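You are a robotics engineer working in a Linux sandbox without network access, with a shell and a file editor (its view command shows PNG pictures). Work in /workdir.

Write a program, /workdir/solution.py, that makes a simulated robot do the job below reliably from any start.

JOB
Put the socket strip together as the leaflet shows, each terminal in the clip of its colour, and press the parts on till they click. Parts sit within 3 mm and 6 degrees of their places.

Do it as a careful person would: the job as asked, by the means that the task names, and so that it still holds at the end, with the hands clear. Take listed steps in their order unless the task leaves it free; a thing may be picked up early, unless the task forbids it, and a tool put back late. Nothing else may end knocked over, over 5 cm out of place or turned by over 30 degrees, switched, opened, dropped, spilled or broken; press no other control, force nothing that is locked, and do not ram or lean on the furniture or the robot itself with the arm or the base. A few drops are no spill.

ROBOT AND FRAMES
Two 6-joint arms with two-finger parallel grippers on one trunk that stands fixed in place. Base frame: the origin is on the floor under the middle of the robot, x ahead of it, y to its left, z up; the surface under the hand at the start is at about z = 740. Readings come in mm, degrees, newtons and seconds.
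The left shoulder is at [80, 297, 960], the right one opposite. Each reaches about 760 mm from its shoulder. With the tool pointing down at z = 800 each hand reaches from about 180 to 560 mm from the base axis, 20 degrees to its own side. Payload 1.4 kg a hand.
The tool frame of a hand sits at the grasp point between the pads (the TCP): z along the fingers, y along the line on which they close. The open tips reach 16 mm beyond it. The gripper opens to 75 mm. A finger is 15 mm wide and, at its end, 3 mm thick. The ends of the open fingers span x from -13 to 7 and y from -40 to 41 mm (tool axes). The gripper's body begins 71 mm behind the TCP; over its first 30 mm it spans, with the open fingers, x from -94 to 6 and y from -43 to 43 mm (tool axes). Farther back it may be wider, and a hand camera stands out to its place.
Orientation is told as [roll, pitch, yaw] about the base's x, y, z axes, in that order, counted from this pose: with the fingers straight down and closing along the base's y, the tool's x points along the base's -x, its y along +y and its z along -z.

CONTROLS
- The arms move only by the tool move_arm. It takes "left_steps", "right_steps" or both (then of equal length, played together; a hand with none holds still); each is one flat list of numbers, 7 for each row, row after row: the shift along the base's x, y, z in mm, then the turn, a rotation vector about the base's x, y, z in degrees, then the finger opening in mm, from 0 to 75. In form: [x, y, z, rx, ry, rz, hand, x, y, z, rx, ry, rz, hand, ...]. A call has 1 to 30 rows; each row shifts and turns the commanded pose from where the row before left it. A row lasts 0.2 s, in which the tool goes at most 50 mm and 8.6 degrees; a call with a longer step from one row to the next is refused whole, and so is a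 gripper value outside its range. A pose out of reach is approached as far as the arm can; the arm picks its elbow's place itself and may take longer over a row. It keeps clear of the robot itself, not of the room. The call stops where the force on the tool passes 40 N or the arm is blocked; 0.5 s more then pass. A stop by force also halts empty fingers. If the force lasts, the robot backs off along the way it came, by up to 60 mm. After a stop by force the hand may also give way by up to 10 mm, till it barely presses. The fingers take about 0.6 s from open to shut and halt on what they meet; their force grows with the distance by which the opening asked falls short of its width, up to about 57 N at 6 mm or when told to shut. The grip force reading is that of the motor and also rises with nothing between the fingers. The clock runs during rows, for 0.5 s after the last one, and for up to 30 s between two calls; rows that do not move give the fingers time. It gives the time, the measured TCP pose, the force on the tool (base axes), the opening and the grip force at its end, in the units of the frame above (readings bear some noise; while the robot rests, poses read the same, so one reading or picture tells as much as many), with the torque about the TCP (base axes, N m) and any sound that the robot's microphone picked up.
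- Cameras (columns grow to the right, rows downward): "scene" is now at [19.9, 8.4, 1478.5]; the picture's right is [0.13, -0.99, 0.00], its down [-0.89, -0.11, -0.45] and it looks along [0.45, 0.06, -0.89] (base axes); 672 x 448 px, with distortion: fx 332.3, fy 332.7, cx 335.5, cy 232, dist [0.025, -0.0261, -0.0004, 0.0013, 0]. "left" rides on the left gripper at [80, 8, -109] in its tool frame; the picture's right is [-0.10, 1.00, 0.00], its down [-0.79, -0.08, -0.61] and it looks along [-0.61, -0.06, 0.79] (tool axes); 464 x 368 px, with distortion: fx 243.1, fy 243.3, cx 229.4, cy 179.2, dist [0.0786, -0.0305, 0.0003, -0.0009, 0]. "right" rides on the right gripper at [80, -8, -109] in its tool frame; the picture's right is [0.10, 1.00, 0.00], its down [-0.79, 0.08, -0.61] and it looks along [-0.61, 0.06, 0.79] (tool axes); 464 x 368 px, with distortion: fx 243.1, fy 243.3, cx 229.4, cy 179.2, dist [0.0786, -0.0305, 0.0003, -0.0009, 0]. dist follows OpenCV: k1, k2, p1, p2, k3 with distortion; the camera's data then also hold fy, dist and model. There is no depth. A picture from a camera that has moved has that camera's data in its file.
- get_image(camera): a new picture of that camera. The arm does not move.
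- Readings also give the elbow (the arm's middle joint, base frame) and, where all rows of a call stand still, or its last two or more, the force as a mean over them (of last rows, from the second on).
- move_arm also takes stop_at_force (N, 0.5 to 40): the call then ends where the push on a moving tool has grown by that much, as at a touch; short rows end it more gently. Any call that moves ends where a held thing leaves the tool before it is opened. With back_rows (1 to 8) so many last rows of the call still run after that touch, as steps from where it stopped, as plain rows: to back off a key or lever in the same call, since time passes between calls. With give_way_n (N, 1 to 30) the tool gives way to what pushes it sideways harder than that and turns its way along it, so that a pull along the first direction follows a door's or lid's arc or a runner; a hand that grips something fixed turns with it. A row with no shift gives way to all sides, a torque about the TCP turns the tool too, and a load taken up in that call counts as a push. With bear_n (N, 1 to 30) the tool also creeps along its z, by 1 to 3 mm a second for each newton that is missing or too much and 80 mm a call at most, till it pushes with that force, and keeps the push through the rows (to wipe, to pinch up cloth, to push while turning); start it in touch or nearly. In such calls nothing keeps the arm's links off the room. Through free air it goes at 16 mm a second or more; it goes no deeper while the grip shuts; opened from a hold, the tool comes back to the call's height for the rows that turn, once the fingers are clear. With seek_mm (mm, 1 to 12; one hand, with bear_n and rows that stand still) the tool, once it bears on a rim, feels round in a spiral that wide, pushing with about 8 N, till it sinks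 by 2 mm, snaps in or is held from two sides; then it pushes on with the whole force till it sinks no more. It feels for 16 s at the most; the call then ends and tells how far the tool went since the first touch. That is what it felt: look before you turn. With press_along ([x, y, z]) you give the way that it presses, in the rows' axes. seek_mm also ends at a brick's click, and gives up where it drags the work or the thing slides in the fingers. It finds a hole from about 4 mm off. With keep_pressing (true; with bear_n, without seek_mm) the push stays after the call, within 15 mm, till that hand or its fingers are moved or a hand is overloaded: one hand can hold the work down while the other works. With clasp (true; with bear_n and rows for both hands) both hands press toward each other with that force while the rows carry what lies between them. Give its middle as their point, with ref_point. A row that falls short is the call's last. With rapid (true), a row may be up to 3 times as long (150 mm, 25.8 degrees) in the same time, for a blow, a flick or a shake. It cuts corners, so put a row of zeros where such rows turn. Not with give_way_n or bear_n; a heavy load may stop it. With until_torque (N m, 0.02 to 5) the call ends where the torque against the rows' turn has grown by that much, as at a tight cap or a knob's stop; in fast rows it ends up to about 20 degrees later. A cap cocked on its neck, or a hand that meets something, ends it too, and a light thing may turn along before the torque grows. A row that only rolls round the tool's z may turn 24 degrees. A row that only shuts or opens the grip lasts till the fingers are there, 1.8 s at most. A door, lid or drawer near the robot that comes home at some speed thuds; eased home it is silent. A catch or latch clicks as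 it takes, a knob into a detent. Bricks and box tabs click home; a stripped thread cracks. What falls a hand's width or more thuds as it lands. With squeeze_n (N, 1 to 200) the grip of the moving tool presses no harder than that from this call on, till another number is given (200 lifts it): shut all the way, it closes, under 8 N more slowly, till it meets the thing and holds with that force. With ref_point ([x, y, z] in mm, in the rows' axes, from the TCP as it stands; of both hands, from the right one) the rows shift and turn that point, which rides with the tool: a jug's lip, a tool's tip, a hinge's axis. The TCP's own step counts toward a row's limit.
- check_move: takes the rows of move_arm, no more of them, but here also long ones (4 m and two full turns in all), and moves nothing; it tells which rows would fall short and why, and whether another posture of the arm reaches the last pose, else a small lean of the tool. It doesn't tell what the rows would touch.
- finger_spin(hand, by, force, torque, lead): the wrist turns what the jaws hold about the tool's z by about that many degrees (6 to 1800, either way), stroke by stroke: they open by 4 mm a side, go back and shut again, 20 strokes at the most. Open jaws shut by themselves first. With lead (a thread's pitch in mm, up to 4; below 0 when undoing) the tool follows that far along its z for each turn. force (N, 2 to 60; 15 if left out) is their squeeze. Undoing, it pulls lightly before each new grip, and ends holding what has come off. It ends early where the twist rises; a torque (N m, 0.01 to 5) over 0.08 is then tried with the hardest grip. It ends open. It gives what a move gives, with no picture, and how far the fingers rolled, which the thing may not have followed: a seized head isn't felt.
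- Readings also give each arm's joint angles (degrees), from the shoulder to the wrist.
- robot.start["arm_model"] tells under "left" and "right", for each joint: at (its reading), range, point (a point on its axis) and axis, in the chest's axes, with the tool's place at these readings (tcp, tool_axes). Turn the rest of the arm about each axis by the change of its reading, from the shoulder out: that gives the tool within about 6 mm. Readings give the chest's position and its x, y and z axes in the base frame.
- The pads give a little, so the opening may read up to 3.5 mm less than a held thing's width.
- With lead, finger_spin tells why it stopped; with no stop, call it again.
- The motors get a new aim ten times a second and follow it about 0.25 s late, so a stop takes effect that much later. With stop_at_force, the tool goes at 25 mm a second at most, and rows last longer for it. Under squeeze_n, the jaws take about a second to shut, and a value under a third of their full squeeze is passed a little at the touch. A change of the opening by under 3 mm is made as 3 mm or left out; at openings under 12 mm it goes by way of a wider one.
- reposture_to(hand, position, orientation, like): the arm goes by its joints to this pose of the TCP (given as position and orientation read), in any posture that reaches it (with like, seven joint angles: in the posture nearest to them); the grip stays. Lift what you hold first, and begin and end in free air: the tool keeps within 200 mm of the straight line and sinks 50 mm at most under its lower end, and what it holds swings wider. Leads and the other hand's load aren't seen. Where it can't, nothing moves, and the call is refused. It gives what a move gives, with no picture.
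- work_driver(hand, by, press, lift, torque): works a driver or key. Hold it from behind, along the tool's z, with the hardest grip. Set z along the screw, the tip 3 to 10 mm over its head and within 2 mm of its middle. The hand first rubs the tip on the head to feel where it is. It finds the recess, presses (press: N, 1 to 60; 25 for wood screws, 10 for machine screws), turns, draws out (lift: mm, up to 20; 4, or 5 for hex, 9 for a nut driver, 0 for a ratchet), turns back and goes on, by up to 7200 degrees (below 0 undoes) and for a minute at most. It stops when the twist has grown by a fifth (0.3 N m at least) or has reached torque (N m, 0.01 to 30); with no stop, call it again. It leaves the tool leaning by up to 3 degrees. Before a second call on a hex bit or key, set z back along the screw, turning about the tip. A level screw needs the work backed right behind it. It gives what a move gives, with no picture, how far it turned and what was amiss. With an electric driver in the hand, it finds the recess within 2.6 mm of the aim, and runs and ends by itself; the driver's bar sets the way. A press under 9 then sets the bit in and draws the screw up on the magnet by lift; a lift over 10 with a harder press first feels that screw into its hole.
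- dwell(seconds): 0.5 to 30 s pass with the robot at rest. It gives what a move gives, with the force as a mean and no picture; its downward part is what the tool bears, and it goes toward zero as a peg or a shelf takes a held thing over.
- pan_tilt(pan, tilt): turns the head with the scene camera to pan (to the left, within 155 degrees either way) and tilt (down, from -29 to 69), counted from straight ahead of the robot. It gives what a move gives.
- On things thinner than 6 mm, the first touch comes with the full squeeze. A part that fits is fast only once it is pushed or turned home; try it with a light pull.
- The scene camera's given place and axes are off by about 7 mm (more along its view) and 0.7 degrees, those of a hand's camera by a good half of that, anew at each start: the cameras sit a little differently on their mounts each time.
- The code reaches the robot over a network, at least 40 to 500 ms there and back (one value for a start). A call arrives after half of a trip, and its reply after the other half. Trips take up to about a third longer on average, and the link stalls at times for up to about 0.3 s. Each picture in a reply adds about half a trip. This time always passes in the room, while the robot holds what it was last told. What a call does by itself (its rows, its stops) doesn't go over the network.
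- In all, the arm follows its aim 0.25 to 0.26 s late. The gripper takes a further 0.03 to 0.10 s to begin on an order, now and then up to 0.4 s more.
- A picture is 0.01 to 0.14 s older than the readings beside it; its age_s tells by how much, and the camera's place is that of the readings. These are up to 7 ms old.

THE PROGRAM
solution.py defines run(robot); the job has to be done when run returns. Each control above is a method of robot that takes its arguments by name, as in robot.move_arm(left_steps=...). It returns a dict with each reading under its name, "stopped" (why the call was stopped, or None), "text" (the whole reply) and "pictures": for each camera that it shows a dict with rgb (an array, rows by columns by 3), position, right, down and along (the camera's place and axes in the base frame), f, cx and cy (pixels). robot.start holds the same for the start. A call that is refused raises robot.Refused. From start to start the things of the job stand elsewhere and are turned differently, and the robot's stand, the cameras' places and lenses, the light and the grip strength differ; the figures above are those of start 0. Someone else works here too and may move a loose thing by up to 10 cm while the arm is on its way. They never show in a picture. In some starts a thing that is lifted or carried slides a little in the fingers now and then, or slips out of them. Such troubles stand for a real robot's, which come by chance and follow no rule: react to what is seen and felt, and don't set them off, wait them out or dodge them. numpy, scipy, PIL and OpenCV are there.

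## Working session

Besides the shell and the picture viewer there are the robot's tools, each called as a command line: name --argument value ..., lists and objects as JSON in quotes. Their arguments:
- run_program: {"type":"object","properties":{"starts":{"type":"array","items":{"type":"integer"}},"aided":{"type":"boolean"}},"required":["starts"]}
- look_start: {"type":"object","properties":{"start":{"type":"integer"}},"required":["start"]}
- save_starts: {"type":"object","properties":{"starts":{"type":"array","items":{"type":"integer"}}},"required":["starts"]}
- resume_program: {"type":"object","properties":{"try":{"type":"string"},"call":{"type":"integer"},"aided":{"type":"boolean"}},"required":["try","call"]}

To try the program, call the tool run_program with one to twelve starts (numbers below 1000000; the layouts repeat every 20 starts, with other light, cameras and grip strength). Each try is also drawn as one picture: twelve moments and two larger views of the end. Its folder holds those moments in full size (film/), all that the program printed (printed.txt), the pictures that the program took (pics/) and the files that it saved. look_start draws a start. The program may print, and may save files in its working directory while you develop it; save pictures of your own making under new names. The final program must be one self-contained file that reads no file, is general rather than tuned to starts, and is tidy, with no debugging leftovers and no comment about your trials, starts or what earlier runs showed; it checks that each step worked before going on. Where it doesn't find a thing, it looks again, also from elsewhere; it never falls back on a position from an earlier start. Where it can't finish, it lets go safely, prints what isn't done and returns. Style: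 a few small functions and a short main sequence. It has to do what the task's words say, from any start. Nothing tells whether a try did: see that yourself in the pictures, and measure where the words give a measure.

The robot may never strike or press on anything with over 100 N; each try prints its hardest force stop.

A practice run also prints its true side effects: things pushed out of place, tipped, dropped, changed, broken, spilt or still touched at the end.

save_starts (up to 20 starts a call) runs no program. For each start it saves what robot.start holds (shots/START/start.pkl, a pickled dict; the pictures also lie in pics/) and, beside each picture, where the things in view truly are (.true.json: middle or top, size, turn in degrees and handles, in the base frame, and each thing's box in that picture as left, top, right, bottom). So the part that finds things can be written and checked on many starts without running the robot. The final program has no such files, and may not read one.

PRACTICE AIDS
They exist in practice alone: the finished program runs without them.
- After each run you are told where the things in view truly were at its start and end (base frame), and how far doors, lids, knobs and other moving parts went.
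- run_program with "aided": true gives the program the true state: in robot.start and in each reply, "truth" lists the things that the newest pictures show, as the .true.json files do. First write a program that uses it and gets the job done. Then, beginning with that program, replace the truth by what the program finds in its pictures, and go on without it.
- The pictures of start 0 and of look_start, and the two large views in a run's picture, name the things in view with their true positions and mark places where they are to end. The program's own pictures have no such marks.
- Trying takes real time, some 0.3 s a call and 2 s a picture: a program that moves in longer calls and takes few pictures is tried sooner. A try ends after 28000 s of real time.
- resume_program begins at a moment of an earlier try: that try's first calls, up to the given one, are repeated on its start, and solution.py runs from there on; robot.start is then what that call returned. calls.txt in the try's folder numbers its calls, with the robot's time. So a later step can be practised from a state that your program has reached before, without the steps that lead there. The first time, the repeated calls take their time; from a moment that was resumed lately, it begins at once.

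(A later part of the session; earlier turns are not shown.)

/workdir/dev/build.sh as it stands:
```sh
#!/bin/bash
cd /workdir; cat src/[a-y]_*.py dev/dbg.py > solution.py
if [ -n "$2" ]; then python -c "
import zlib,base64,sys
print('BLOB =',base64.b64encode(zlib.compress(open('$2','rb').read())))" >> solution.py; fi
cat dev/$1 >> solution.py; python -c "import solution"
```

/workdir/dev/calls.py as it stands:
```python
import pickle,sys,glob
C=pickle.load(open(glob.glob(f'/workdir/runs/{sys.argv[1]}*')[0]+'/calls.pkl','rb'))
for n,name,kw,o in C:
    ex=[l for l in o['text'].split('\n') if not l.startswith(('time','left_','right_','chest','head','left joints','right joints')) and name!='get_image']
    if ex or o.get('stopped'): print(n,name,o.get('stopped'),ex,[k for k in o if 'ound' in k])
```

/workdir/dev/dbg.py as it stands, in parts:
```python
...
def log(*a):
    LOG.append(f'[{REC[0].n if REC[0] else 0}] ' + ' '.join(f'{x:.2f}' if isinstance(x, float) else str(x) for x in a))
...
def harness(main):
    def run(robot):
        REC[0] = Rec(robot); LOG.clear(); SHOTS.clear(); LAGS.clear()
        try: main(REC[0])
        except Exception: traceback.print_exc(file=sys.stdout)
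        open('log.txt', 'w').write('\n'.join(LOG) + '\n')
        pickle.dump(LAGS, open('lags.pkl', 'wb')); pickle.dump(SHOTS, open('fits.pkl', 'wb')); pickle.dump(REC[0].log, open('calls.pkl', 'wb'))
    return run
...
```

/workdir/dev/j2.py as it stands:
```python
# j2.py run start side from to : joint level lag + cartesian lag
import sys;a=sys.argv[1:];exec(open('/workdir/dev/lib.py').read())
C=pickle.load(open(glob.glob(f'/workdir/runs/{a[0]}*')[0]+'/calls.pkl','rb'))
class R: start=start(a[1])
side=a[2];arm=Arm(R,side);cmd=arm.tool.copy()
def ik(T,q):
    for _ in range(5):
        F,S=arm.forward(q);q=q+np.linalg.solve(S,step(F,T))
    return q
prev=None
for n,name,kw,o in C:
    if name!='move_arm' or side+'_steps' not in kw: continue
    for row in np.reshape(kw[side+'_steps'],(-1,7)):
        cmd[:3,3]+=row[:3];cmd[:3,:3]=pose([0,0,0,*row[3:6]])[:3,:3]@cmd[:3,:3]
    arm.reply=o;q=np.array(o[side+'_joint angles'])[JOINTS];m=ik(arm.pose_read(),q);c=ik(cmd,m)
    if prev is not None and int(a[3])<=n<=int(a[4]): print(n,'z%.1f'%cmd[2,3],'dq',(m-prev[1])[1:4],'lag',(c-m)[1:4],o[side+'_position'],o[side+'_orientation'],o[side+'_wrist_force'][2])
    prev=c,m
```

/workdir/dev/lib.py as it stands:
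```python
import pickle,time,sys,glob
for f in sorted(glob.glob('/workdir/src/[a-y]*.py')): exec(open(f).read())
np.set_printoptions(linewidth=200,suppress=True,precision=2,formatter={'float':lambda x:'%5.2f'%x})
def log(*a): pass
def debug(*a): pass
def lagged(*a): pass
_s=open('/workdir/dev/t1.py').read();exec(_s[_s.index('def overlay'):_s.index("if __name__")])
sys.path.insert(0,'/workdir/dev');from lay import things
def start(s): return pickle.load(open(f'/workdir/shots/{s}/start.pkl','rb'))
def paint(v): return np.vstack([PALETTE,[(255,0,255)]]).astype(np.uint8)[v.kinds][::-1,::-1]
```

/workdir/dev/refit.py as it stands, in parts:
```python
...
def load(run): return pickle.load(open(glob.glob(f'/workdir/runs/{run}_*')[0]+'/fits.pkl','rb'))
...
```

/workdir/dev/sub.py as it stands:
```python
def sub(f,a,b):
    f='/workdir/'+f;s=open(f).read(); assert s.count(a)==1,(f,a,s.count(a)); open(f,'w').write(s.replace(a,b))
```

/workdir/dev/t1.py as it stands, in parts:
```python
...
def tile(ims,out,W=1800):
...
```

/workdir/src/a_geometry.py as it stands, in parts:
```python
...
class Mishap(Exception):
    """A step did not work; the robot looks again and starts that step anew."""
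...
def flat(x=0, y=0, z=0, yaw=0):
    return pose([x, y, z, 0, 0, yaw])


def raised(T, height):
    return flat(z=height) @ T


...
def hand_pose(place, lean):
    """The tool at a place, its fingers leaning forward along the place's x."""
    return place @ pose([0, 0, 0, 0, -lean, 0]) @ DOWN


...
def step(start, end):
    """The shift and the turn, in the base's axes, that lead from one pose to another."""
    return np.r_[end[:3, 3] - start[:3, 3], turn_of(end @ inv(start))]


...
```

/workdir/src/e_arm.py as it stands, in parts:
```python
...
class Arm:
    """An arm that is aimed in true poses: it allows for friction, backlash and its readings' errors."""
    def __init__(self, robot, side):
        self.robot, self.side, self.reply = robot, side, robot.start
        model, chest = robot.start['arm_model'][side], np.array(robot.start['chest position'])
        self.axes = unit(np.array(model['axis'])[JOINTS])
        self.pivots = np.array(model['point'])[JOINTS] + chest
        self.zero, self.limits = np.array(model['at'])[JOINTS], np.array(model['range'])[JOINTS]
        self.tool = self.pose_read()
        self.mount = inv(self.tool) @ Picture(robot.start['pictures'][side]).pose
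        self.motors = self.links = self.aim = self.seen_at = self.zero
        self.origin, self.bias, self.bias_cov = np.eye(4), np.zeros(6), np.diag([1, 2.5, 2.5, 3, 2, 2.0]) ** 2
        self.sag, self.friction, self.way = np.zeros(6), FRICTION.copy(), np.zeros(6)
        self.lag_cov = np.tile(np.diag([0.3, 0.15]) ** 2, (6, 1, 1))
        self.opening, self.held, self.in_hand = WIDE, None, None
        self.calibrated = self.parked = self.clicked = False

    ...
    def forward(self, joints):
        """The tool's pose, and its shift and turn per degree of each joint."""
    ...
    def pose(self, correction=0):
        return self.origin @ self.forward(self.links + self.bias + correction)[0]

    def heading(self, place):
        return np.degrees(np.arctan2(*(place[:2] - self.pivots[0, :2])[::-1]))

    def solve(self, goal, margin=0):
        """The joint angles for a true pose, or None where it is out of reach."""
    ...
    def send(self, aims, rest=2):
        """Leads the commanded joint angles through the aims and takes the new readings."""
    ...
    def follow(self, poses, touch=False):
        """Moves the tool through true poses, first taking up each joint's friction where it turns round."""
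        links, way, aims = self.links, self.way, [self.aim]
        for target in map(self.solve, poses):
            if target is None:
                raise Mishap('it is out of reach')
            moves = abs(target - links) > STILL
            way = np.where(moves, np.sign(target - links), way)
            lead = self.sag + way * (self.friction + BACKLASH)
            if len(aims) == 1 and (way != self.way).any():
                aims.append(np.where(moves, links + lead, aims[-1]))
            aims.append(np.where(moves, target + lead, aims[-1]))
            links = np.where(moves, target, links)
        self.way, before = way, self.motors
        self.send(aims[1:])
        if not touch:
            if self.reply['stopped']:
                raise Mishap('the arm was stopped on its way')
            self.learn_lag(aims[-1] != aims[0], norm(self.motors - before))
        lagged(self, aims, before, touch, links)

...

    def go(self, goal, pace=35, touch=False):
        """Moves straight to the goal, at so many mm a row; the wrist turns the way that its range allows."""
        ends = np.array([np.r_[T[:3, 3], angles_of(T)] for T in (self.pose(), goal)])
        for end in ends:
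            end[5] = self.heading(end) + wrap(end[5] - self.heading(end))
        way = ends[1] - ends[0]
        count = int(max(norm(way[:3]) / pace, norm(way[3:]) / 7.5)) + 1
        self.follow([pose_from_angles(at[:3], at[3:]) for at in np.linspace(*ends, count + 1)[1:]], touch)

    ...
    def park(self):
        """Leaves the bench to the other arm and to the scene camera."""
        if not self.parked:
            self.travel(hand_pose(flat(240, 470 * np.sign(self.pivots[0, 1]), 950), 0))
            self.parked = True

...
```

```bash
cd /workdir && sed -i "s/'q',q\[1:4\],o\[side+'_position'\]/o[side+'_position'],o[side+'_orientation'],o[side+'_wrist_force'][2]/" dev/j2.py; python dev/j2.py 020 5 right 0 100; python dev/calls.py 020 | grep -i reach | head -3
```

```text
3 z914.9 dq [-0.07 -3.61  3.49] lag [ 0.55 -1.14  0.54] [345.6, -3.5, 913.5] [0.2, -15.1, 90.2] -2.0
4 z894.9 dq [ 0.14  1.61 -2.88] lag [ 1.14  0.74 -0.80] [347.6, 0.4, 905.9] [-0.6, -15.9, 90.5] 2.0
5 z914.9 dq [-0.10 -2.31  3.12] lag [ 0.51 -0.45  0.30] [346.1, -0.8, 916.4] [-0.1, -15.4, 90.5] -1.5
6 z894.9 dq [ 0.09  2.21 -3.01] lag [ 1.15  0.83 -0.91] [347.1, 0.9, 906.4] [-0.6, -15.9, 90.6] 2.0
7 z914.9 dq [-0.03 -1.87  2.90] lag [ 0.46 -0.79  0.41] [345.1, -1.5, 914.5] [0.1, -15.2, 90.5] -1.8
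8 z894.9 dq [ 0.39  1.52 -2.95] lag [ 0.80  1.18 -0.86] [348.4, 2.0, 905.6] [-0.6, -16.0, 90.7] 3.4
9 z914.9 dq [-0.00 -1.90  2.95] lag [ 0.07 -0.41  0.41] [346.2, -0.4, 913.6] [0.1, -15.2, 90.5] -2.1
10 z894.9 dq [-0.01  2.29 -3.12] lag [ 0.81  0.79 -0.68] [347.3, 1.4, 903.9] [-0.5, -15.8, 90.7] 1.7
11 z914.9 dq [-0.10 -1.69  2.90] lag [ 0.18 -1.01  0.63] [344.6, -1.5, 911.6] [0.3, -15.0, 90.5] -2.7
12 z894.9 dq [ 0.12  2.24 -3.00] lag [ 0.78  0.24 -0.59] [345.5, -0.2, 901.2] [-0.1, -15.5, 90.6] 1.9
13 z914.9 dq [-0.06 -2.48  3.25] lag [ 0.11 -0.77  0.38] [344.7, -1.5, 912.2] [0.4, -15.0, 90.5] -2.5
14 z894.9 dq [ 0.07  1.87 -3.06] lag [ 0.77  0.85 -0.77] [347.1, 1.4, 903.9] [-0.4, -15.8, 90.7] 2.0
15 z894.4 dq [ 0.00  0.27 -0.20] lag [ 0.79  0.66 -0.67] [346.7, 1.1, 902.7] [-0.4, -15.7, 90.7] 1.2
16 z893.9 dq [ 0.04 -0.04  0.08] lag [ 0.78  0.78 -0.85] [346.6, 1.0, 902.6] [-0.3, -15.7, 90.7] 1.4
17 z893.4 dq [ 0.00  0.04 -0.13] lag [ 0.80  0.82 -0.83] [346.6, 1.4, 902.4] [-0.4, -15.7, 90.7] 1.5
18 z892.9 dq [ 0.05  0.10 -0.19] lag [ 0.77  0.80 -0.74] [346.8, 1.7, 901.7] [-0.4, -15.8, 90.8] 1.7
19 z892.4 dq [ 0.07  0.09 -0.04] lag [ 0.73  0.79 -0.80] [346.5, 1.4, 900.8] [-0.3, -15.7, 90.7] 1.7
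20 z891.9 dq [-0.02  0.10 -0.08] lag [ 0.77  0.77 -0.83] [346.4, 1.3, 900.5] [-0.3, -15.7, 90.7] 1.7
21 z891.4 dq [ 0.01  0.01 -0.16] lag [ 0.78  0.84 -0.77] [347.0, 1.6, 900.4] [-0.4, -15.8, 90.7] 2.4
22 z890.9 dq [-0.02  0.15 -0.27] lag [ 0.82  0.77 -0.60] [347.5, 1.7, 899.9] [-0.5, -15.9, 90.7] 2.6
23 z890.4 dq [-0.02  0.08 -0.05] lag [ 0.86  0.77 -0.65] [347.0, 2.0, 899.7] [-0.5, -15.9, 90.8] 1.3
24 z889.9 dq [ 0.06 -0.04 -0.00] lag [ 0.83  0.89 -0.75] [347.5, 1.8, 899.5] [-0.5, -15.9, 90.8] 2.1
25 z889.4 dq [-0.04  0.11 -0.08] lag [ 0.89  0.86 -0.78] [347.1, 1.9, 899.3] [-0.5, -15.9, 90.8] 2.4
26 z888.9 dq [-0.01  0.21 -0.21] lag [ 0.93  0.73 -0.67] [346.6, 2.1, 898.5] [-0.5, -15.9, 90.8] 2.6
27 z888.4 dq [ 0.13 -0.16  0.17] lag [ 0.83  0.97 -0.95] [346.5, 2.1, 898.3] [-0.4, -15.8, 90.8] 1.6
28 z887.9 dq [-0.05  0.26 -0.29] lag [ 0.90  0.78 -0.77] [346.4, 2.1, 897.5] [-0.4, -15.9, 90.8] 2.5
29 z887.4 dq [ 0.00  0.09 -0.09] lag [ 0.93  0.77 -0.78] [346.4, 2.0, 897.1] [-0.4, -15.9, 90.8] 1.4
30 z886.9 dq [ 0.00  0.28 -0.35] lag [ 0.95  0.57 -0.53] [346.5, 2.0, 895.9] [-0.5, -15.9, 90.8] 1.6
31 z886.4 dq [ 0.06 -0.05  0.08] lag [ 0.92  0.70 -0.70] [346.7, 1.7, 895.7] [-0.4, -15.9, 90.8] 1.8
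32 z885.9 dq [ 0.04 -0.03  0.05] lag [ 0.90  0.80 -0.86] [346.6, 1.6, 895.5] [-0.4, -15.8, 90.8] 1.6
33 z885.4 dq [-0.01  0.04 -0.03] lag [ 0.93  0.84 -0.93] [346.5, 1.6, 895.4] [-0.4, -15.8, 90.8] 1.6
34 z884.9 dq [ 0.02 -0.02  0.01] lag [ 0.94  0.94 -1.04] [346.6, 1.6, 895.4] [-0.4, -15.8, 90.8] 0.8
35 z874.9 dq [ 0.58  1.41 -2.28] lag [ 0.92  1.01 -0.80] [347.2, 3.3, 885.6] [-0.6, -16.0, 90.9] 1.6
36 z873.9 dq [-0.06  0.37 -0.30] lag [ 1.04  0.78 -0.70] [347.1, 2.6, 884.4] [-0.6, -16.0, 90.9] 2.9
37 z872.9 dq [ 0.04  0.11 -0.14] lag [ 1.06  0.81 -0.76] [347.1, 2.6, 883.7] [-0.6, -16.0, 90.9] 1.9
38 z871.9 dq [-0.02  0.08 -0.06] lag [ 1.15  0.87 -0.90] [347.0, 2.5, 883.5] [-0.6, -16.0, 90.9] 1.2
39 z870.9 dq [ 0.17 -0.07  0.03] lag [ 1.03  1.08 -1.13] [347.3, 2.2, 882.6] [-0.5, -15.9, 90.8] 0.2
40 z869.9 dq [ 0.01  0.13 -0.42] lag [ 1.09  1.09 -0.91] [347.5, 3.5, 882.1] [-0.7, -16.1, 90.9] 2.5
41 z868.9 dq [ 0.24  0.16 -0.33] lag [ 0.91  1.06 -0.78] [347.7, 3.6, 879.8] [-0.6, -16.1, 90.9] 2.5
42 z867.9 dq [ 0.01  0.49 -0.16] lag [ 0.96  0.71 -0.82] [346.5, 2.0, 877.5] [-0.4, -15.8, 90.8] 2.0
43 z866.9 dq [-0.00  0.05 -0.05] lag [ 1.03  0.79 -0.97] [346.4, 2.0, 877.3] [-0.4, -15.8, 90.8] 1.1
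44 z865.9 dq [ 0.00  0.15 -0.28] lag [ 1.10  0.78 -0.90] [347.2, 1.8, 876.7] [-0.5, -15.9, 90.8] 1.8
45 z864.9 dq [ 0.01  0.03 -0.11] lag [ 1.15  0.88 -0.99] [347.0, 2.4, 876.5] [-0.5, -16.0, 90.9] 2.4
46 z863.9 dq [ 0.01  0.24 -0.19] lag [ 1.21  0.77 -1.00] [346.5, 2.1, 875.4] [-0.5, -15.9, 90.9] 1.4
47 z862.9 dq [ 0.07 -0.03 -0.20] lag [ 1.20  0.93 -1.00] [346.7, 3.1, 875.1] [-0.6, -16.0, 90.9] 2.0
48 z861.9 dq [ 0.03  0.03 -0.13] lag [ 1.24  1.03 -1.07] [347.0, 3.3, 874.8] [-0.6, -16.1, 90.9] 2.0
49 z860.9 dq [ 0.08  0.39 -0.40] lag [ 1.23  0.77 -0.87] [346.7, 2.8, 872.6] [-0.6, -16.0, 90.9] 1.3
50 z859.9 dq [ 0.21  0.08 -0.36] lag [ 1.09  0.82 -0.71] [347.2, 3.4, 870.9] [-0.6, -16.1, 90.9] 1.9
51 z858.9 dq [ 0.06  0.06 -0.06] lag [ 1.10  0.88 -0.85] [347.0, 3.3, 870.2] [-0.6, -16.0, 90.9] 2.3
52 z857.9 dq [ 0.10  0.06 -0.23] lag [ 1.07  0.95 -0.82] [347.4, 3.6, 869.3] [-0.6, -16.1, 90.9] 1.7
53 z856.9 dq [ 0.11  0.17 -0.23] lag [ 1.03  0.90 -0.79] [347.0, 3.7, 867.8] [-0.6, -16.0, 90.9] 2.3
54 z855.9 dq [ 0.16 -0.01 -0.14] lag [ 0.94  1.04 -0.84] [347.4, 3.9, 866.8] [-0.6, -16.0, 90.9] 1.4
55 z854.9 dq [-0.08  0.27 -0.17] lag [ 1.10  0.89 -0.87] [347.4, 3.1, 866.2] [-0.6, -16.0, 90.9] 2.2
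56 z852.9 dq [ 0.24 -0.06 -0.18] lag [ 1.01  1.20 -1.08] [347.6, 3.9, 864.9] [-0.6, -16.0, 90.9] 2.4
57 z850.9 dq [ 0.33  0.16 -0.41] lag [ 0.82  1.28 -1.06] [348.1, 3.9, 862.0] [-0.5, -16.0, 90.9] 3.3
58 z848.9 dq [-0.08  0.69 -0.57] lag [ 1.05  0.83 -0.88] [347.0, 3.0, 859.6] [-0.5, -15.9, 90.8] 1.8
59 z846.9 dq [ 0.07  0.13 -0.24] lag [ 1.14  0.94 -1.03] [347.4, 3.0, 858.6] [-0.5, -16.0, 90.9] 1.0
60 z844.9 dq [ 0.17  0.22 -0.55] lag [ 1.12  0.95 -0.87] [347.6, 3.8, 856.6] [-0.6, -16.1, 90.9] 1.7
61 z844.9 dq [ 0.05 -0.03  0.05] lag [ 1.08  0.98 -0.93] [347.5, 3.7, 856.4] [-0.6, -16.0, 90.9] 1.6
62 z844.9 dq [ 0.05 -0.03  0.06] lag [ 1.03  1.01 -0.99] [347.4, 3.6, 856.2] [-0.5, -16.0, 90.9] 2.0
63 z844.9 dq [ 0.03  0.00 -0.04] lag [ 1.00  1.01 -0.95] [347.3, 3.8, 856.0] [-0.5, -16.0, 90.9] 2.3
64 z844.9 dq [-0.02  0.07 -0.06] lag [ 1.02  0.93 -0.89] [347.2, 3.7, 855.8] [-0.5, -16.0, 90.9] 2.3
65 z844.9 dq [-0.02  0.07 -0.06] lag [ 1.03  0.86 -0.84] [347.1, 3.6, 855.6] [-0.5, -16.0, 90.9] 1.9
66 z844.9 dq [ 0.09 -0.11  0.16] lag [ 0.94  0.97 -1.00] [347.0, 3.4, 855.4] [-0.4, -15.9, 90.9] 2.3
67 z844.9 dq [-0.01  0.04 -0.03] lag [ 0.95  0.94 -0.97] [347.0, 3.3, 855.3] [-0.4, -15.9, 90.9] 2.1
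68 z844.9 dq [-0.02  0.07 -0.06] lag [ 0.96  0.87 -0.92] [346.9, 3.2, 855.1] [-0.4, -15.9, 90.9] 1.3
69 z864.9 dq [-0.08 -0.90  2.52] lag [-0.42 -0.70  0.50] [343.4, -1.0, 859.0] [0.7, -14.8, 90.6] -2.0
70 z844.9 dq [ 0.11  1.18 -2.70] lag [ 0.93  0.58 -0.74] [346.5, 2.3, 853.7] [-0.3, -15.8, 90.8] 2.1
71 z864.9 dq [-0.14 -0.96  2.78] lag [-0.39 -0.92  0.42] [342.5, -2.3, 858.2] [0.9, -14.6, 90.5] -2.1
72 z844.9 dq [ 0.12  0.79 -2.71] lag [ 0.96  0.76 -0.80] [346.9, 3.0, 854.6] [-0.4, -15.9, 90.9] 1.8
73 z864.9 dq [-0.07 -1.17  2.76] lag [-0.45 -0.54  0.37] [343.5, -0.7, 859.5] [0.7, -14.8, 90.6] -0.8
74 z844.9 dq [ 0.13  0.94 -2.52] lag [ 0.89  0.99 -1.04] [347.5, 2.7, 855.1] [-0.3, -15.9, 90.8] 1.8
75 z864.9 dq [-0.14 -0.26  2.28] lag [-0.43 -1.22  0.61] [341.7, -2.8, 856.7] [1.0, -14.5, 90.5] -1.5
76 z844.9 dq [ 0.11  0.73 -2.71] lag [ 0.92  0.52 -0.61] [346.4, 2.7, 853.4] [-0.3, -15.9, 90.9] 2.4
77 z864.9 dq [-0.12 -0.80  2.74] lag [-0.42 -1.14  0.59] [341.7, -2.3, 857.1] [1.0, -14.6, 90.6] -1.6
78 z844.9 dq [ 0.17  0.58 -2.49] lag [ 0.88  0.75 -0.86] [346.5, 2.8, 854.0] [-0.3, -15.8, 90.9] 1.5
79 z864.9 dq [-0.17 -0.71  2.27] lag [-0.42 -1.01  0.81] [343.1, -1.3, 857.7] [0.7, -14.8, 90.6] -1.6
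80 z844.9 dq [ 0.17  0.64 -2.34] lag [ 0.87  0.81 -0.78] [347.1, 3.2, 854.3] [-0.4, -15.9, 90.9] 2.1
81 z864.9 dq [-0.13 -0.82  2.42] lag [-0.46 -0.83  0.74] [343.7, -1.0, 858.2] [0.7, -14.9, 90.6] -1.0
82 z844.9 dq [ 0.07  0.67 -2.26] lag [ 0.94  0.97 -0.94] [347.5, 3.3, 855.4] [-0.4, -16.0, 90.9] 2.3
83 z864.9 dq [-0.08 -0.66  2.56] lag [-0.45 -0.84  0.43] [342.5, -1.6, 858.2] [0.9, -14.7, 90.7] -2.4
84 z844.9 dq [ 0.22  0.79 -2.56] lag [ 0.80  0.83 -0.94] [346.0, 3.3, 853.8] [-0.2, -15.8, 91.0] 2.1
85 z864.9 dq [-0.14 -0.79  2.46] lag [-0.53 -0.85  0.54] [342.4, -1.2, 857.6] [0.9, -14.7, 90.7] -1.4
86 z844.9 dq [ 0.14  0.32 -2.41] lag [ 0.79  1.29 -0.99] [348.4, 4.4, 855.8] [-0.5, -16.1, 91.0] 2.3
87 z864.9 dq [-0.14 -0.84  2.66] lag [-0.53 -0.33  0.29] [344.2, -0.3, 859.8] [0.7, -14.9, 90.7] -1.9
88 z844.9 dq [ 0.25  0.92 -2.79] lag [ 0.68  1.21 -0.85] [348.0, 4.6, 854.7] [-0.5, -16.0, 91.0] 1.4
89 z864.9 dq [-0.02 -1.15  2.78] lag [-0.77 -0.10  0.30] [344.6, 0.6, 859.2] [0.7, -14.9, 90.7] -1.8
90 z844.9 dq [ 0.05  1.61 -3.06] lag [ 0.64  0.75 -0.57] [346.9, 3.6, 852.5] [-0.3, -15.9, 91.0] 1.7
91 z864.9 dq [-0.14 -0.83  2.50] lag [-0.68 -0.88  0.86] [343.0, -0.5, 856.5] [0.8, -14.8, 90.7] -2.1
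92 z844.9 dq [ 0.17  0.90 -2.47] lag [ 0.62  0.68 -0.60] [346.0, 3.6, 852.0] [-0.2, -15.8, 91.0] 1.2
```

```bash
cd /workdir && cat > /tmp/e.py <<'E'
exec(open('dev/sub.py').read())
s=open('src/e_arm.py').read()
a=s.index("        self.way, before = way");b=s.index("    def go(self")
s=s[:a]+'''        self.way = way
        self.send(aims[1:])
        if not touch:
            if self.reply['stopped']:
                raise Mishap('the arm was stopped on its way')
            error = (self.aim - self.motors - self.sag - way * self.friction) * (aims[-1] != aims[0])
            self.sag = self.sag + 0.25 * error
            self.friction = self.friction + 0.08 * error * way

'''+s[b:]
s=s.replace("        self.lag_cov = np.tile(np.diag([0.3, 0.15]) ** 2, (6, 1, 1))\n","")
open('src/e_arm.py','w').write(s)
E
python /tmp/e.py; cat > dev/x6.py <<'E'
def creep(arm, path, gains, rest):
    out = []
    arm.follow(path[:2])
    for a, b in zip(path[1:], path[2:]):
        error = step(arm.pose(), a)
        out.append(step(path[-1], arm.pose()))
        slopes = arm.forward(arm.links + arm.bias)[1]
        arm.send([arm.aim + np.linalg.solve(slopes, step(a, b) + gains * error)], rest)
    out.append(step(path[-1], arm.pose()))
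    return np.array(out)
def run(robot):
    arms = [Arm(robot, s) for s in ('left', 'right')]
    R = []
    for arm, other, s in ((arms[0], arms[1], 1), (arms[1], arms[0], -1)):
        other.park()
        for trial in range(5):
            for v in range(4):
                goal = hand_pose(flat(330 + 8 * trial, (-50, 0, 50, -20, 20)[trial], 815, -90 * s), 15)
                arm.go(hand_pose(flat(350, 150 * s, 860, -80 * s), 15))
                arm.go(raised(goal, 45))
                arm.go(raised(goal, 14), 8)
                if v == 0:
                    arm.follow([raised(goal, z) for z in (10, 6, 3, 0)]); o = step(goal, arm.pose())[None]
                else:
                    g = [None, np.full(6, 0.35), np.array([.7, .7, .3, .3, .3, .3]), np.array([.5, .5, .2, .2, .2, .2])][v]
                    o = creep(arm, [raised(goal, z) for z in (12, 10, 8, 6, 4, 2, 0)], g, 1)
                h = np.radians(arm.heading(goal[:3, 3])); M = np.array([[np.cos(h), np.sin(h)], [-np.sin(h), np.cos(h)]])
                o[:, :2] = o[:, :2] @ M.T
                log(arm.side, trial, 'v', v, 'rad', o[:, 0], 'tan', o[:, 1], 'z', o[:, 2])
run = harness(run)
E
dev/build.sh x6.py
```

```text
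(no output)
```

run_program --starts '[5,14]' --aided true

```text
start 5: the program ran to its end; ended at 570 s after 313 calls; force stops 0; side effects: none; picture: runs/021_start5/film.png
truly, at the start (base frame, mm): socket housing middle [431.0, -7.0, 759.0], turned -76.0 degrees; cable grommet middle [417.0, 375.0, 756.0], turned -89.0 degrees; cable grommet middle [419.0, 285.0, 756.0], turned -89.0 degrees; brown terminal middle [350.0, 259.0, 752.0], turned -89.0 degrees; green terminal middle [346.0, 399.0, 752.0], turned -89.0 degrees; blue terminal middle [348.0, 329.0, 752.0], turned -89.0 degrees; carrier frame middle [523.0, 333.0, 751.0], turned -89.0 degrees; socket module middle [394.0, -215.0, 759.0], turned -76.0 degrees; socket module middle [433.0, -371.0, 759.0], turned -76.0 degrees; switch module middle [413.0, -293.0, 757.0], turned -76.0 degrees; switch rocker middle [326.0, -274.0, 750.0], turned -76.0 degrees; switch rocker middle [345.0, -351.0, 750.0], turned -76.0 degrees; cover frame middle [505.0, -270.0, 750.0], turned -76.0 degrees; green module tray middle [432.0, -288.0, 746.0], turned -76.0 degrees; green terminal tray middle [448.0, 331.0, 746.0], turned -89.0 degrees; socket leaflet middle [724.0, 83.0, 873.0], turned -90.0 degrees
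truly, at the end (base frame, mm): socket housing middle [431.0, -7.0, 759.0], turned -76.0 degrees; cable grommet middle [417.0, 375.0, 756.0], turned -89.0 degrees; cable grommet middle [419.0, 285.0, 756.0], turned -89.0 degrees; brown terminal middle [350.0, 259.0, 752.0], turned -89.0 degrees; green terminal middle [346.0, 399.0, 752.0], turned -89.0 degrees; blue terminal middle [348.0, 329.0, 752.0], turned -89.0 degrees; carrier frame middle [523.0, 333.0, 751.0], turned -89.0 degrees; socket module middle [394.0, -215.0, 759.0], turned -76.0 degrees; switch rocker middle [326.0, -274.0, 750.0], turned -76.0 degrees; cover frame middle [505.0, -270.0, 750.0], turned -76.0 degrees; green module tray middle [432.0, -288.0, 746.0], turned -76.0 degrees; green terminal tray middle [448.0, 331.0, 746.0], turned -89.0 degrees; socket leaflet middle [724.0, 83.0, 873.0], turned -90.0 degrees

start 14: the program ran to its end; ended at 561 s after 313 calls; force stops 0; side effects: none; picture: runs/021_start14/film.png
truly, at the start (base frame, mm): socket housing middle [360.0, 55.0, 759.0], turned -93.0 degrees; cable grommet middle [381.0, 377.0, 756.0], turned -89.0 degrees; cable grommet middle [383.0, 287.0, 756.0], turned -89.0 degrees; brown terminal middle [314.0, 261.0, 752.0], turned -89.0 degrees; green terminal middle [311.0, 401.0, 752.0], turned -89.0 degrees; blue terminal middle [312.0, 331.0, 752.0], turned -89.0 degrees; carrier frame middle [487.0, 334.0, 751.0], turned -89.0 degrees; socket module middle [362.0, -115.0, 759.0], turned -92.0 degrees; socket module middle [356.0, -274.0, 759.0], turned -92.0 degrees; switch module middle [359.0, -194.0, 757.0], turned -92.0 degrees; switch rocker middle [281.0, -151.0, 750.0], turned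 -92.0 degrees; switch rocker middle [278.0, -231.0, 750.0], turned -92.0 degrees; cover frame middle [454.0, -198.0, 750.0], turned -92.0 degrees; green terminal tray middle [412.0, 333.0, 746.0], turned -89.0 degrees; green module tray middle [379.0, -195.0, 746.0], turned -92.0 degrees; socket leaflet middle [680.0, 60.0, 873.0], turned -90.0 degrees
truly, at the end (base frame, mm): socket housing middle [360.0, 55.0, 759.0], turned -93.0 degrees; cable grommet middle [381.0, 377.0, 756.0], turned -89.0 degrees; cable grommet middle [383.0, 287.0, 756.0], turned -89.0 degrees; brown terminal middle [314.0, 261.0, 752.0], turned -89.0 degrees; green terminal middle [311.0, 401.0, 752.0], turned -89.0 degrees; blue terminal middle [312.0, 331.0, 752.0], turned -89.0 degrees; carrier frame middle [487.0, 334.0, 751.0], turned -89.0 degrees; socket module middle [362.0, -115.0, 759.0], turned -92.0 degrees; switch module middle [359.0, -194.0, 757.0], turned -92.0 degrees; switch rocker middle [281.0, -151.0, 750.0], turned -92.0 degrees; switch rocker middle [278.0, -231.0, 750.0], turned -92.0 degrees; cover frame middle [454.0, -198.0, 750.0], turned -92.0 degrees; green module tray middle [379.0, -195.0, 746.0], turned -92.0 degrees; socket leaflet middle [680.0, 60.0, 873.0], turned -90.0 degrees; green terminal tray middle [412.0, 333.0, 746.0], turned -89.0 degrees
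```

```bash
cd /workdir; for s in 5 14; do for v in 0 1 2 3; do grep " v $v" runs/021_start$s/log.txt | cut -d' ' -f2- | sed 's/  */ /g' | cut -c1-150; done; done
```

```text
left 0 v 0 rad [-1.33] tan [0.5] z [0.08]
left 1 v 0 rad [-0.07] tan [-0.13] z [-0.11]
left 2 v 0 rad [-0.87] tan [0.08] z [-0.71]
left 3 v 0 rad [-1.03] tan [-0.61] z [0.22]
left 4 v 0 rad [0.29] tan [-0.94] z [0.79]
right 0 v 0 rad [-0.18] tan [0.94] z [1.19]
right 1 v 0 rad [-1.45] tan [-0.9] z [-0.31]
right 2 v 0 rad [-0.38] tan [1.02] z [1.29]
right 3 v 0 rad [0.63] tan [-0.05] z [0.39]
right 4 v 0 rad [-0.39] tan [-0.83] z [1.49]
left 0 v 1 rad [-0.45 0.16 1.07 0.56 -0.04 -0.04] tan [1.41 1.5 1.37 0.9 0.58 0.49] z [ 8.69 8.67 6.08 4.08 2.58 -0.52]
left 1 v 1 rad [-0.11 -0.12 -0.99 -1.44 -1.75 -1.18] tan [-0.51 -0.52 -0.97 -0.97 -0.97 -0.97] z [10.88 8.09 4.81 4.09 0.99 -1.21]
left 2 v 1 rad [-0.51 -0.83 0.07 0.63 0.35 -0.28] tan [-1.28 -1.18 0.97 1.01 1.01 1.15] z [10.19 7.29 6.39 4.49 1.79 -0.61]
left 3 v 1 rad [ 1.78 0.66 0.15 0.08 0.33 -1.74] tan [ 0.51 0.17 -1.28 -1.28 -1.28 -1.28] z [10.49 8.19 5.39 4.29 1.99 -4.51]
left 4 v 1 rad [ 0.77 0.78 0.08 0.21 -0.3 0.08] tan [-0.12 -0.11 -0.09 -0.07 0.07 0.09] z [10.29 8.39 5.99 3.99 1.09 0.09]
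right 0 v 1 rad [-1.31 -1.52 -1.02 0.12 -0.87 0.46] tan [ 0.48 0.48 0.44 0.45 -0.49 -0.56] z [10.69 6.59 5.69 5.19 1.69 0.59]
right 1 v 1 rad [ 0.79 -0.01 -1.39 -2.2 -0.35 1. ] tan [ 0.28 0.28 -0.02 -0.28 0.03 0.2 ] z [10.39 8.59 4.59 2.89 1.29 0.98]
right 2 v 1 rad [ 1.03 -0.14 -0.22 -0.01 0.64 0.48] tan [1.11 0.88 0.81 0.71 0.64 0.64] z [10.08 5.29 5.19 4.99 2.78 1.39]
right 3 v 1 rad [-0.54 -0.33 -0.61 0.45 0.99 0.08] tan [-0.29 -0.29 -0.43 -0.64 -0.73 -0.84] z [ 9.89 7.79 3.99 3.79 2.59 -0.3 ]
right 4 v 1 rad [-2.34 -0.66 -0.22 -1.17 0.19 0.72] tan [-1.97 -2.06 -2.13 -2.13 -2.13 -2.14] z [9.09 9.09 7.19 3.79 2.79 0.69]
left 0 v 2 rad [-0.23 0.51 0.1 0.45 0.12 -0.28] tan [0.44 0.71 0.71 0.67 0.67 0.65] z [10.09 8.79 6.39 3.99 0.89 -1.22]
left 1 v 2 rad [-0.1 -0.06 0.33 -0.55 0.2 0.61] tan [-1.08 -0.16 0.84 0.84 0.84 0.83] z [ 9.79 7.79 6.49 4.09 1.29 -0.21]
left 2 v 2 rad [-1.14 -1.62 -1.56 -1.53 1.75 2.52] tan [ 0.41 0.41 0.32 -0.04 0.43 0.17] z [10.79 6.59 5.19 1.99 1.99 1.09]
left 3 v 2 rad [-1.21 -1.44 -1.41 0.38 1.56 0.72] tan [-0.32 -0.11 0.12 0.25 0.3 0.49] z [9.09 5.79 3.49 2.39 2.19 0.49]
left 4 v 2 rad [ 0.85 -0.28 0.92 -0.75 -1.17 -0.12] tan [0.03 0.03 0.01 0.06 0.06 0.06] z [10.79 8.19 6.99 2.49 1.49 -0.61]
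right 0 v 2 rad [-1.21 -0.73 -1.04 0.1 1.11 0.55] tan [-0.83 -0.91 -0.99 -0.99 -1.11 -1.1 ] z [9.49 6.79 4.49 3.39 2.99 0.49]
right 1 v 2 rad [ 0.64 0.92 0.12 0.02 -0.59 0.47] tan [ 0.25 0.11 -0.11 -0.21 -0.38 -0.48] z [11.09 9.99 7.69 5.09 3.09 0.89]
right 2 v 2 rad [ 0.45 -0.5 -0.47 -0.77 -1.66 -3.02] tan [0.29 0.47 0.69 0.82 0.89 1.04] z [11.29 8.58 6.98 3.68 1.49 -3.21]
right 3 v 2 rad [ 0.41 1.03 0.89 -0.57 -0.36 -0.21] tan [-0.31 -0.32 -0.32 -0.04 -0.04 0.18] z [9.59 9.29 6.89 4.29 2.19 0.99]
right 4 v 2 rad [-0.26 -0.86 0.12 -1.05 -0.69 2.7 ] tan [ 0.23 0.24 -0.4 -0.39 -0.27 0.4 ] z [9.81 7.69 4.99 2.09 1.31 1.29]
left 0 v 3 rad [-0.5 0.4 -0.53 -0.6 0.13 0.37] tan [ 0.31 0.16 0.11 0.07 -0.18 -0.14] z [10.89 8.79 6.59 3.99 2.79 2.08]
left 1 v 3 rad [ 0.22 0.85 -0.14 -1.19 -1.73 -0.42] tan [-0.24 -0.24 -0.24 -0.24 -0.24 -0.23] z [10.29 9.89 6.59 4.49 1.09 0.19]
left 2 v 3 rad [ 0.54 -0.8 -0.71 -0.17 0.12 1.09] tan [0.36 0.38 0.46 0.4 0.39 0.36] z [9.69 7.09 5.59 3.39 2.59 0.99]
left 3 v 3 rad [-2.07 -2.15 -2.65 -2.44 -3.6 -2.5 ] tan [-1.53 -0.6 -0.39 -0.39 0.32 0.35] z [ 9.29 7.19 2.39 0.29 -2.81 -3.2 ]
left 4 v 3 rad [ 0.49 0.36 0.81 0.89 -0.81 -0.85] tan [-0.42 -0.42 0.42 0.49 0.49 0.5 ] z [11.19 8.99 6.59 4.39 0.39 -0.89]
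right 0 v 3 rad [ 0.35 0.43 -0.68 -0.57 0.18 0.68] tan [ 0.27 0.06 -0.41 -0.41 -0.66 -0.46] z [8.89 8.29 6.39 4.19 3.19 0.79]
right 1 v 3 rad [ 0.22 -0.75 -0.32 -0.3 -0.65 -0.33] tan [-0.74 -0.76 -0.76 -0.38 -0.29 -0.29] z [9.79 7.59 6.29 4.59 2.69 0.69]
right 2 v 3 rad [ 1.31 1.4 -0.39 -0.91 -0.9 -0.46] tan [ 0.51 0.51 0.76 0.01 -0.17 -0.15] z [11.38 9.38 6.08 4.29 2.09 0.39]
right 3 v 3 rad [ 0.27 0.83 1.68 -0.21 -1.99 -2.27] tan [ 0.48 0.07 0.07 -0.01 -0.02 -0.05] z [ 9.79 9.49 6.89 4.39 1.29 -0.81]
right 4 v 3 rad [ 0.67 0.65 -0.18 0.18 0.26 0.73] tan [0.61 0.62 0.63 0.63 0.67 0.67] z [9.39 8.29 5.89 4.79 3.19 1.69]
left 0 v 0 rad [-0.43] tan [-0.64] z [0.89]
left 1 v 0 rad [0.18] tan [-0.65] z [1.29]
left 2 v 0 rad [0.09] tan [-0.62] z [-0.11]
left 3 v 0 rad [-0.24] tan [-0.28] z [-0.31]
left 4 v 0 rad [-0.57] tan [0.19] z [-0.51]
right 0 v 0 rad [-0.03] tan [-0.31] z [0.09]
right 1 v 0 rad [-0.2] tan [0.74] z [0.59]
right 2 v 0 rad [1.38] tan [0.67] z [1.39]
right 3 v 0 rad [0.84] tan [0.37] z [0.99]
right 4 v 0 rad [-0.53] tan [0.49] z [0.59]
left 0 v 1 rad [ 0.4 0.39 0.75 -0.16 -1.07 -0.8 ] tan [1.64 1.74 1.74 1.74 1.84 2.16] z [11.38 8.88 7.18 3.99 1.39 -0.31]
left 1 v 1 rad [ 0.14 -0.44 -0.97 -0.29 0.95 0.43] tan [-0.03 -0.03 -0.03 -0.03 -0.03 -0.02] z [10.49 8.59 6.19 3.99 2.99 -0.11]
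left 2 v 1 rad [-0.29 0.28 -1.13 -1.04 -0.5 0.31] tan [-0.45 -0.46 -0.53 -0.86 -0.87 -0.87] z [9.79 8.39 4.09 3.69 2.29 0.69]
left 3 v 1 rad [-0.89 -0.39 -0.07 -0.43 0.28 0.11] tan [-0.18 -0.39 -0.39 -0.39 -0.39 -0.39] z [8.39 7.99 5.39 4.19 2.59 0.49]
left 4 v 1 rad [-1.12 -1.19 -1.88 -1.4 0.62 1.17] tan [-0.69 -0.88 -0.89 -0.93 -1.02 -1.02] z [8.09 7.29 5.49 3.99 2.49 0.29]
right 0 v 1 rad [-0.83 -2.25 -2.17 0.71 0.78 1.11] tan [-0.23 -0.31 -0.33 -0.33 -0.31 -0.24] z [10.09 6.49 5.8 4.19 2.89 0.99]
right 1 v 1 rad [-0.06 -0.15 -0.18 -0. 0.06 -0.48] tan [ 0.33 0.33 0.85 0.25 0.04 -0.12] z [ 9.99 8.59 6.19 3.49 2.08 -0.21]
right 2 v 1 rad [-0.2 -0.29 0.73 -0.15 0.64 1.1 ] tan [-0.11 -0.19 -0.19 -0.02 -0.04 -0.04] z [8.89 8.59 5.99 3.09 2.59 0.89]
right 3 v 1 rad [ 0.65 0.64 -0.6 -0.23 -1.06 0.24] tan [-0.49 -0.49 -0.49 -0.49 -0.46 -0.46] z [10.49 7.79 6.39 4.79 0.79 0.09]
right 4 v 1 rad [-0.17 -1.1 -1.21 -0.82 0.49 0. ] tan [1.33 1.35 0.76 0.5 0.49 0.49] z [10.48 7.19 5.19 2.29 1.98 0.48]
left 0 v 2 rad [-1.31 -0.44 1.37 0.09 0.97 0.35] tan [-0.62 -0.19 0.21 0.21 0.48 0.48] z [8.39 6.39 5.78 3.68 2.78 1.59]
left 1 v 2 rad [-0.47 0.45 -0.21 -0.63 -0.49 0.96] tan [-0.6 -0.5 -0.05 0.25 0.26 0.28] z [9.99 8.19 5.29 1.99 1.79 1.58]
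left 2 v 2 rad [-0.29 0.69 -0.53 -0.11 -0.04 -0.49] tan [ 0.52 0.3 0.02 0.02 -0.07 -0.07] z [ 9.19 7.89 5.39 3.99 2.59 -0.31]
left 3 v 2 rad [-0.91 -0.97 -0.13 0.36 0.6 -0.84] tan [1.12 0.91 0.79 0.25 0.26 0.07] z [ 8.89 7.39 5.89 4.09 1.99 -0.91]
left 4 v 2 rad [-0.24 0.29 0.01 0.14 -0.29 -0.29] tan [-0.96 -0.18 -0.17 0.11 0.12 0.12] z [ 9.99 8.79 6.79 4.69 2.59 -0.01]
right 0 v 2 rad [-0.3 -0.12 -0.19 0.52 0.17 -0.06] tan [ 0.35 -0.26 -0.28 -0.28 -0.36 -0.49] z [9.59 8.19 6.29 3.99 2.49 0.59]
right 1 v 2 rad [-0.07 0.34 -0.22 -0.58 0.15 0.82] tan [0.28 0.28 0.28 0.29 0.29 0.24] z [10.39 9.39 6.09 4.09 2.59 0.39]
right 2 v 2 rad [-0.06 0.34 -0.14 0.2 0.13 0.35] tan [ 1.04 1.08 -0.29 -0.27 -0.13 -0.27] z [9.68 8.98 5.78 4.18 1.78 0.18]
right 3 v 2 rad [-0.16 -0.31 0.01 0.51 -0.59 0.47] tan [ 1.26 0.5 0.42 0.14 -0.09 -0.29] z [10.29 7.89 5.59 4.29 2.39 0.49]
right 4 v 2 rad [-0.3 0.8 -0.23 -0.34 0.28 1.24] tan [0.26 0.26 0.45 0.45 0.45 0.07] z [9.89 9.19 5.89 3.4 1.79 1.09]
left 0 v 3 rad [-0.79 -0.93 -1.83 -0.31 1.18 1.94] tan [0.17 0.17 0.21 0.18 0.22 0.22] z [7.99 6.99 4.49 3.79 2.88 1.18]
left 1 v 3 rad [ 0.63 0.28 0.11 -0.42 -0.15 0.12] tan [ 0.06 0.05 0.05 0.02 -0.01 -0.01] z [11.19 8.89 6.59 3.99 2.29 0.49]
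left 2 v 3 rad [-0.06 0.07 -0.45 -0.87 -0.8 -1.06] tan [-0.23 -0.04 -0.04 -0.03 -0.03 -0.03] z [ 9.49 8.09 5.89 3.89 1.19 -1.01]
left 3 v 3 rad [-0.92 0.09 -0.15 0.35 -0.27 0.6 ] tan [-1.15 -0.53 -0.32 -0.24 -0.02 -0. ] z [ 9.59 7.99 6.29 4.09 1.99 -0.01]
left 4 v 3 rad [ 0.21 -0.08 0.27 0.62 0.17 -0.89] tan [ 0.23 0.23 0.17 0.17 -0.16 -0.14] z [10.29 8.19 6.29 4.19 2.79 0.29]
right 0 v 3 rad [ 0.19 0.06 0.42 -0.78 -0.42 -1.54] tan [0.83 0.54 0.34 0.35 0.34 0.01] z [10.19 7.39 6.39 4.19 1.99 -1.21]
right 1 v 3 rad [ 0.42 -0.79 -0.84 0.65 0.53 0.78] tan [ 0.24 0.21 0.22 -0.02 -0.02 -0.15] z [9.29 6.19 5.79 5.68 3.18 0.78]
right 2 v 3 rad [-2.42 -2.51 -2.66 -1.28 -1.65 0.03] tan [ 0.76 0.75 0.85 0.85 0.85 -0.06] z [ 5.69 4.69 1.9 0.8 -1.1 -0.91]
right 3 v 3 rad [ 0.23 0.37 -0.06 0.24 -0.38 0.06] tan [0.25 0.05 0.15 0.15 0.15 0.14] z [10.99 7.79 5.69 4.19 2.09 0.19]
right 4 v 3 rad [ 0.32 -0.32 0.16 -0.34 0.58 0.16] tan [0.48 0.42 0.34 0.28 0.27 0.19] z [10.29 8.49 5.89 3.69 2.19 0.19]
```

```bash
cd /workdir && for r in 017 018_start5 018_start14 021_start5; do echo $r; python dev/calls.py $r | grep -v "joints allow" | cut -c1-250 | head -5;  python - <<E
import pickle,glob
C=pickle.load(open(glob.glob('/workdir/runs/${r}*')[0]+'/calls.pkl','rb'))
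for n,name,kw,o in C:
    for l in o['text'].split('\n'):
        if 'reach' in l or 'short' in l: print(n,l[:200])
E
done
```

```text
017
98 move_arm None ['heard: snap'] []
148 move_arm None ['heard: snap'] []
018_start5
65 move_arm None ['heard: snap'] []
123 move_arm None ['heard: snap'] []
211 move_arm None ['heard: snap'] []
321 move_arm None ['heard: snap'] []
441 move_arm None ['heard: snap'] []
018_start14
30 move_arm None ['heard: snap'] []
64 move_arm None ['heard: snap'] []
90 move_arm None ['heard: snap'] []
243 move_arm None ['heard: snap'] []
284 move_arm None ['heard: snap'] []
792 right hand out of reach, approached as far as the arm can: row 3 (row 3: the arm is stretched; short by 28.0 mm and 4.0 degrees)
795 right hand out of reach, approached as far as the arm can: row 1 (row 1: the arm is stretched; short by 43.0 mm and 6.0 degrees)
796 right hand out of reach, approached as far as the arm can: row 1 (row 1: the arm is stretched; short by 46.0 mm and 4.0 degrees)
803 right hand out of reach, approached as far as the arm can: row 4 (row 4: the arm is stretched; short by 33.0 mm and 3.0 degrees)
806 right hand out of reach, approached as far as the arm can: row 1 (row 1: the arm is stretched; short by 43.0 mm and 7.0 degrees)
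808 right hand out of reach, approached as far as the arm can: row 1 (row 1: the arm is stretched; short by 41.0 mm and 6.0 degrees)
811 right hand out of reach, approached as far as the arm can: row 1 (row 1: the arm is stretched; short by 45.0 mm and 7.0 degrees)
813 right hand out of reach, approached as far as the arm can: row 1 (row 1: the arm is stretched; short by 41.0 mm and 6.0 degrees)
816 right hand out of reach, approached as far as the arm can: row 1 (row 1: the arm is stretched; short by 45.0 mm and 7.0 degrees)
818 right hand out of reach, approached as far as the arm can: row 1 (row 1: the arm is stretched; short by 41.0 mm and 6.0 degrees)
821 right hand out of reach, approached as far as the arm can: row 1 (row 1: the arm is stretched; short by 46.0 mm and 7.0 degrees)
823 right hand out of reach, approached as far as the arm can: row 1 (row 1: the arm is stretched; short by 41.0 mm and 6.0 degrees)
021_start5
```

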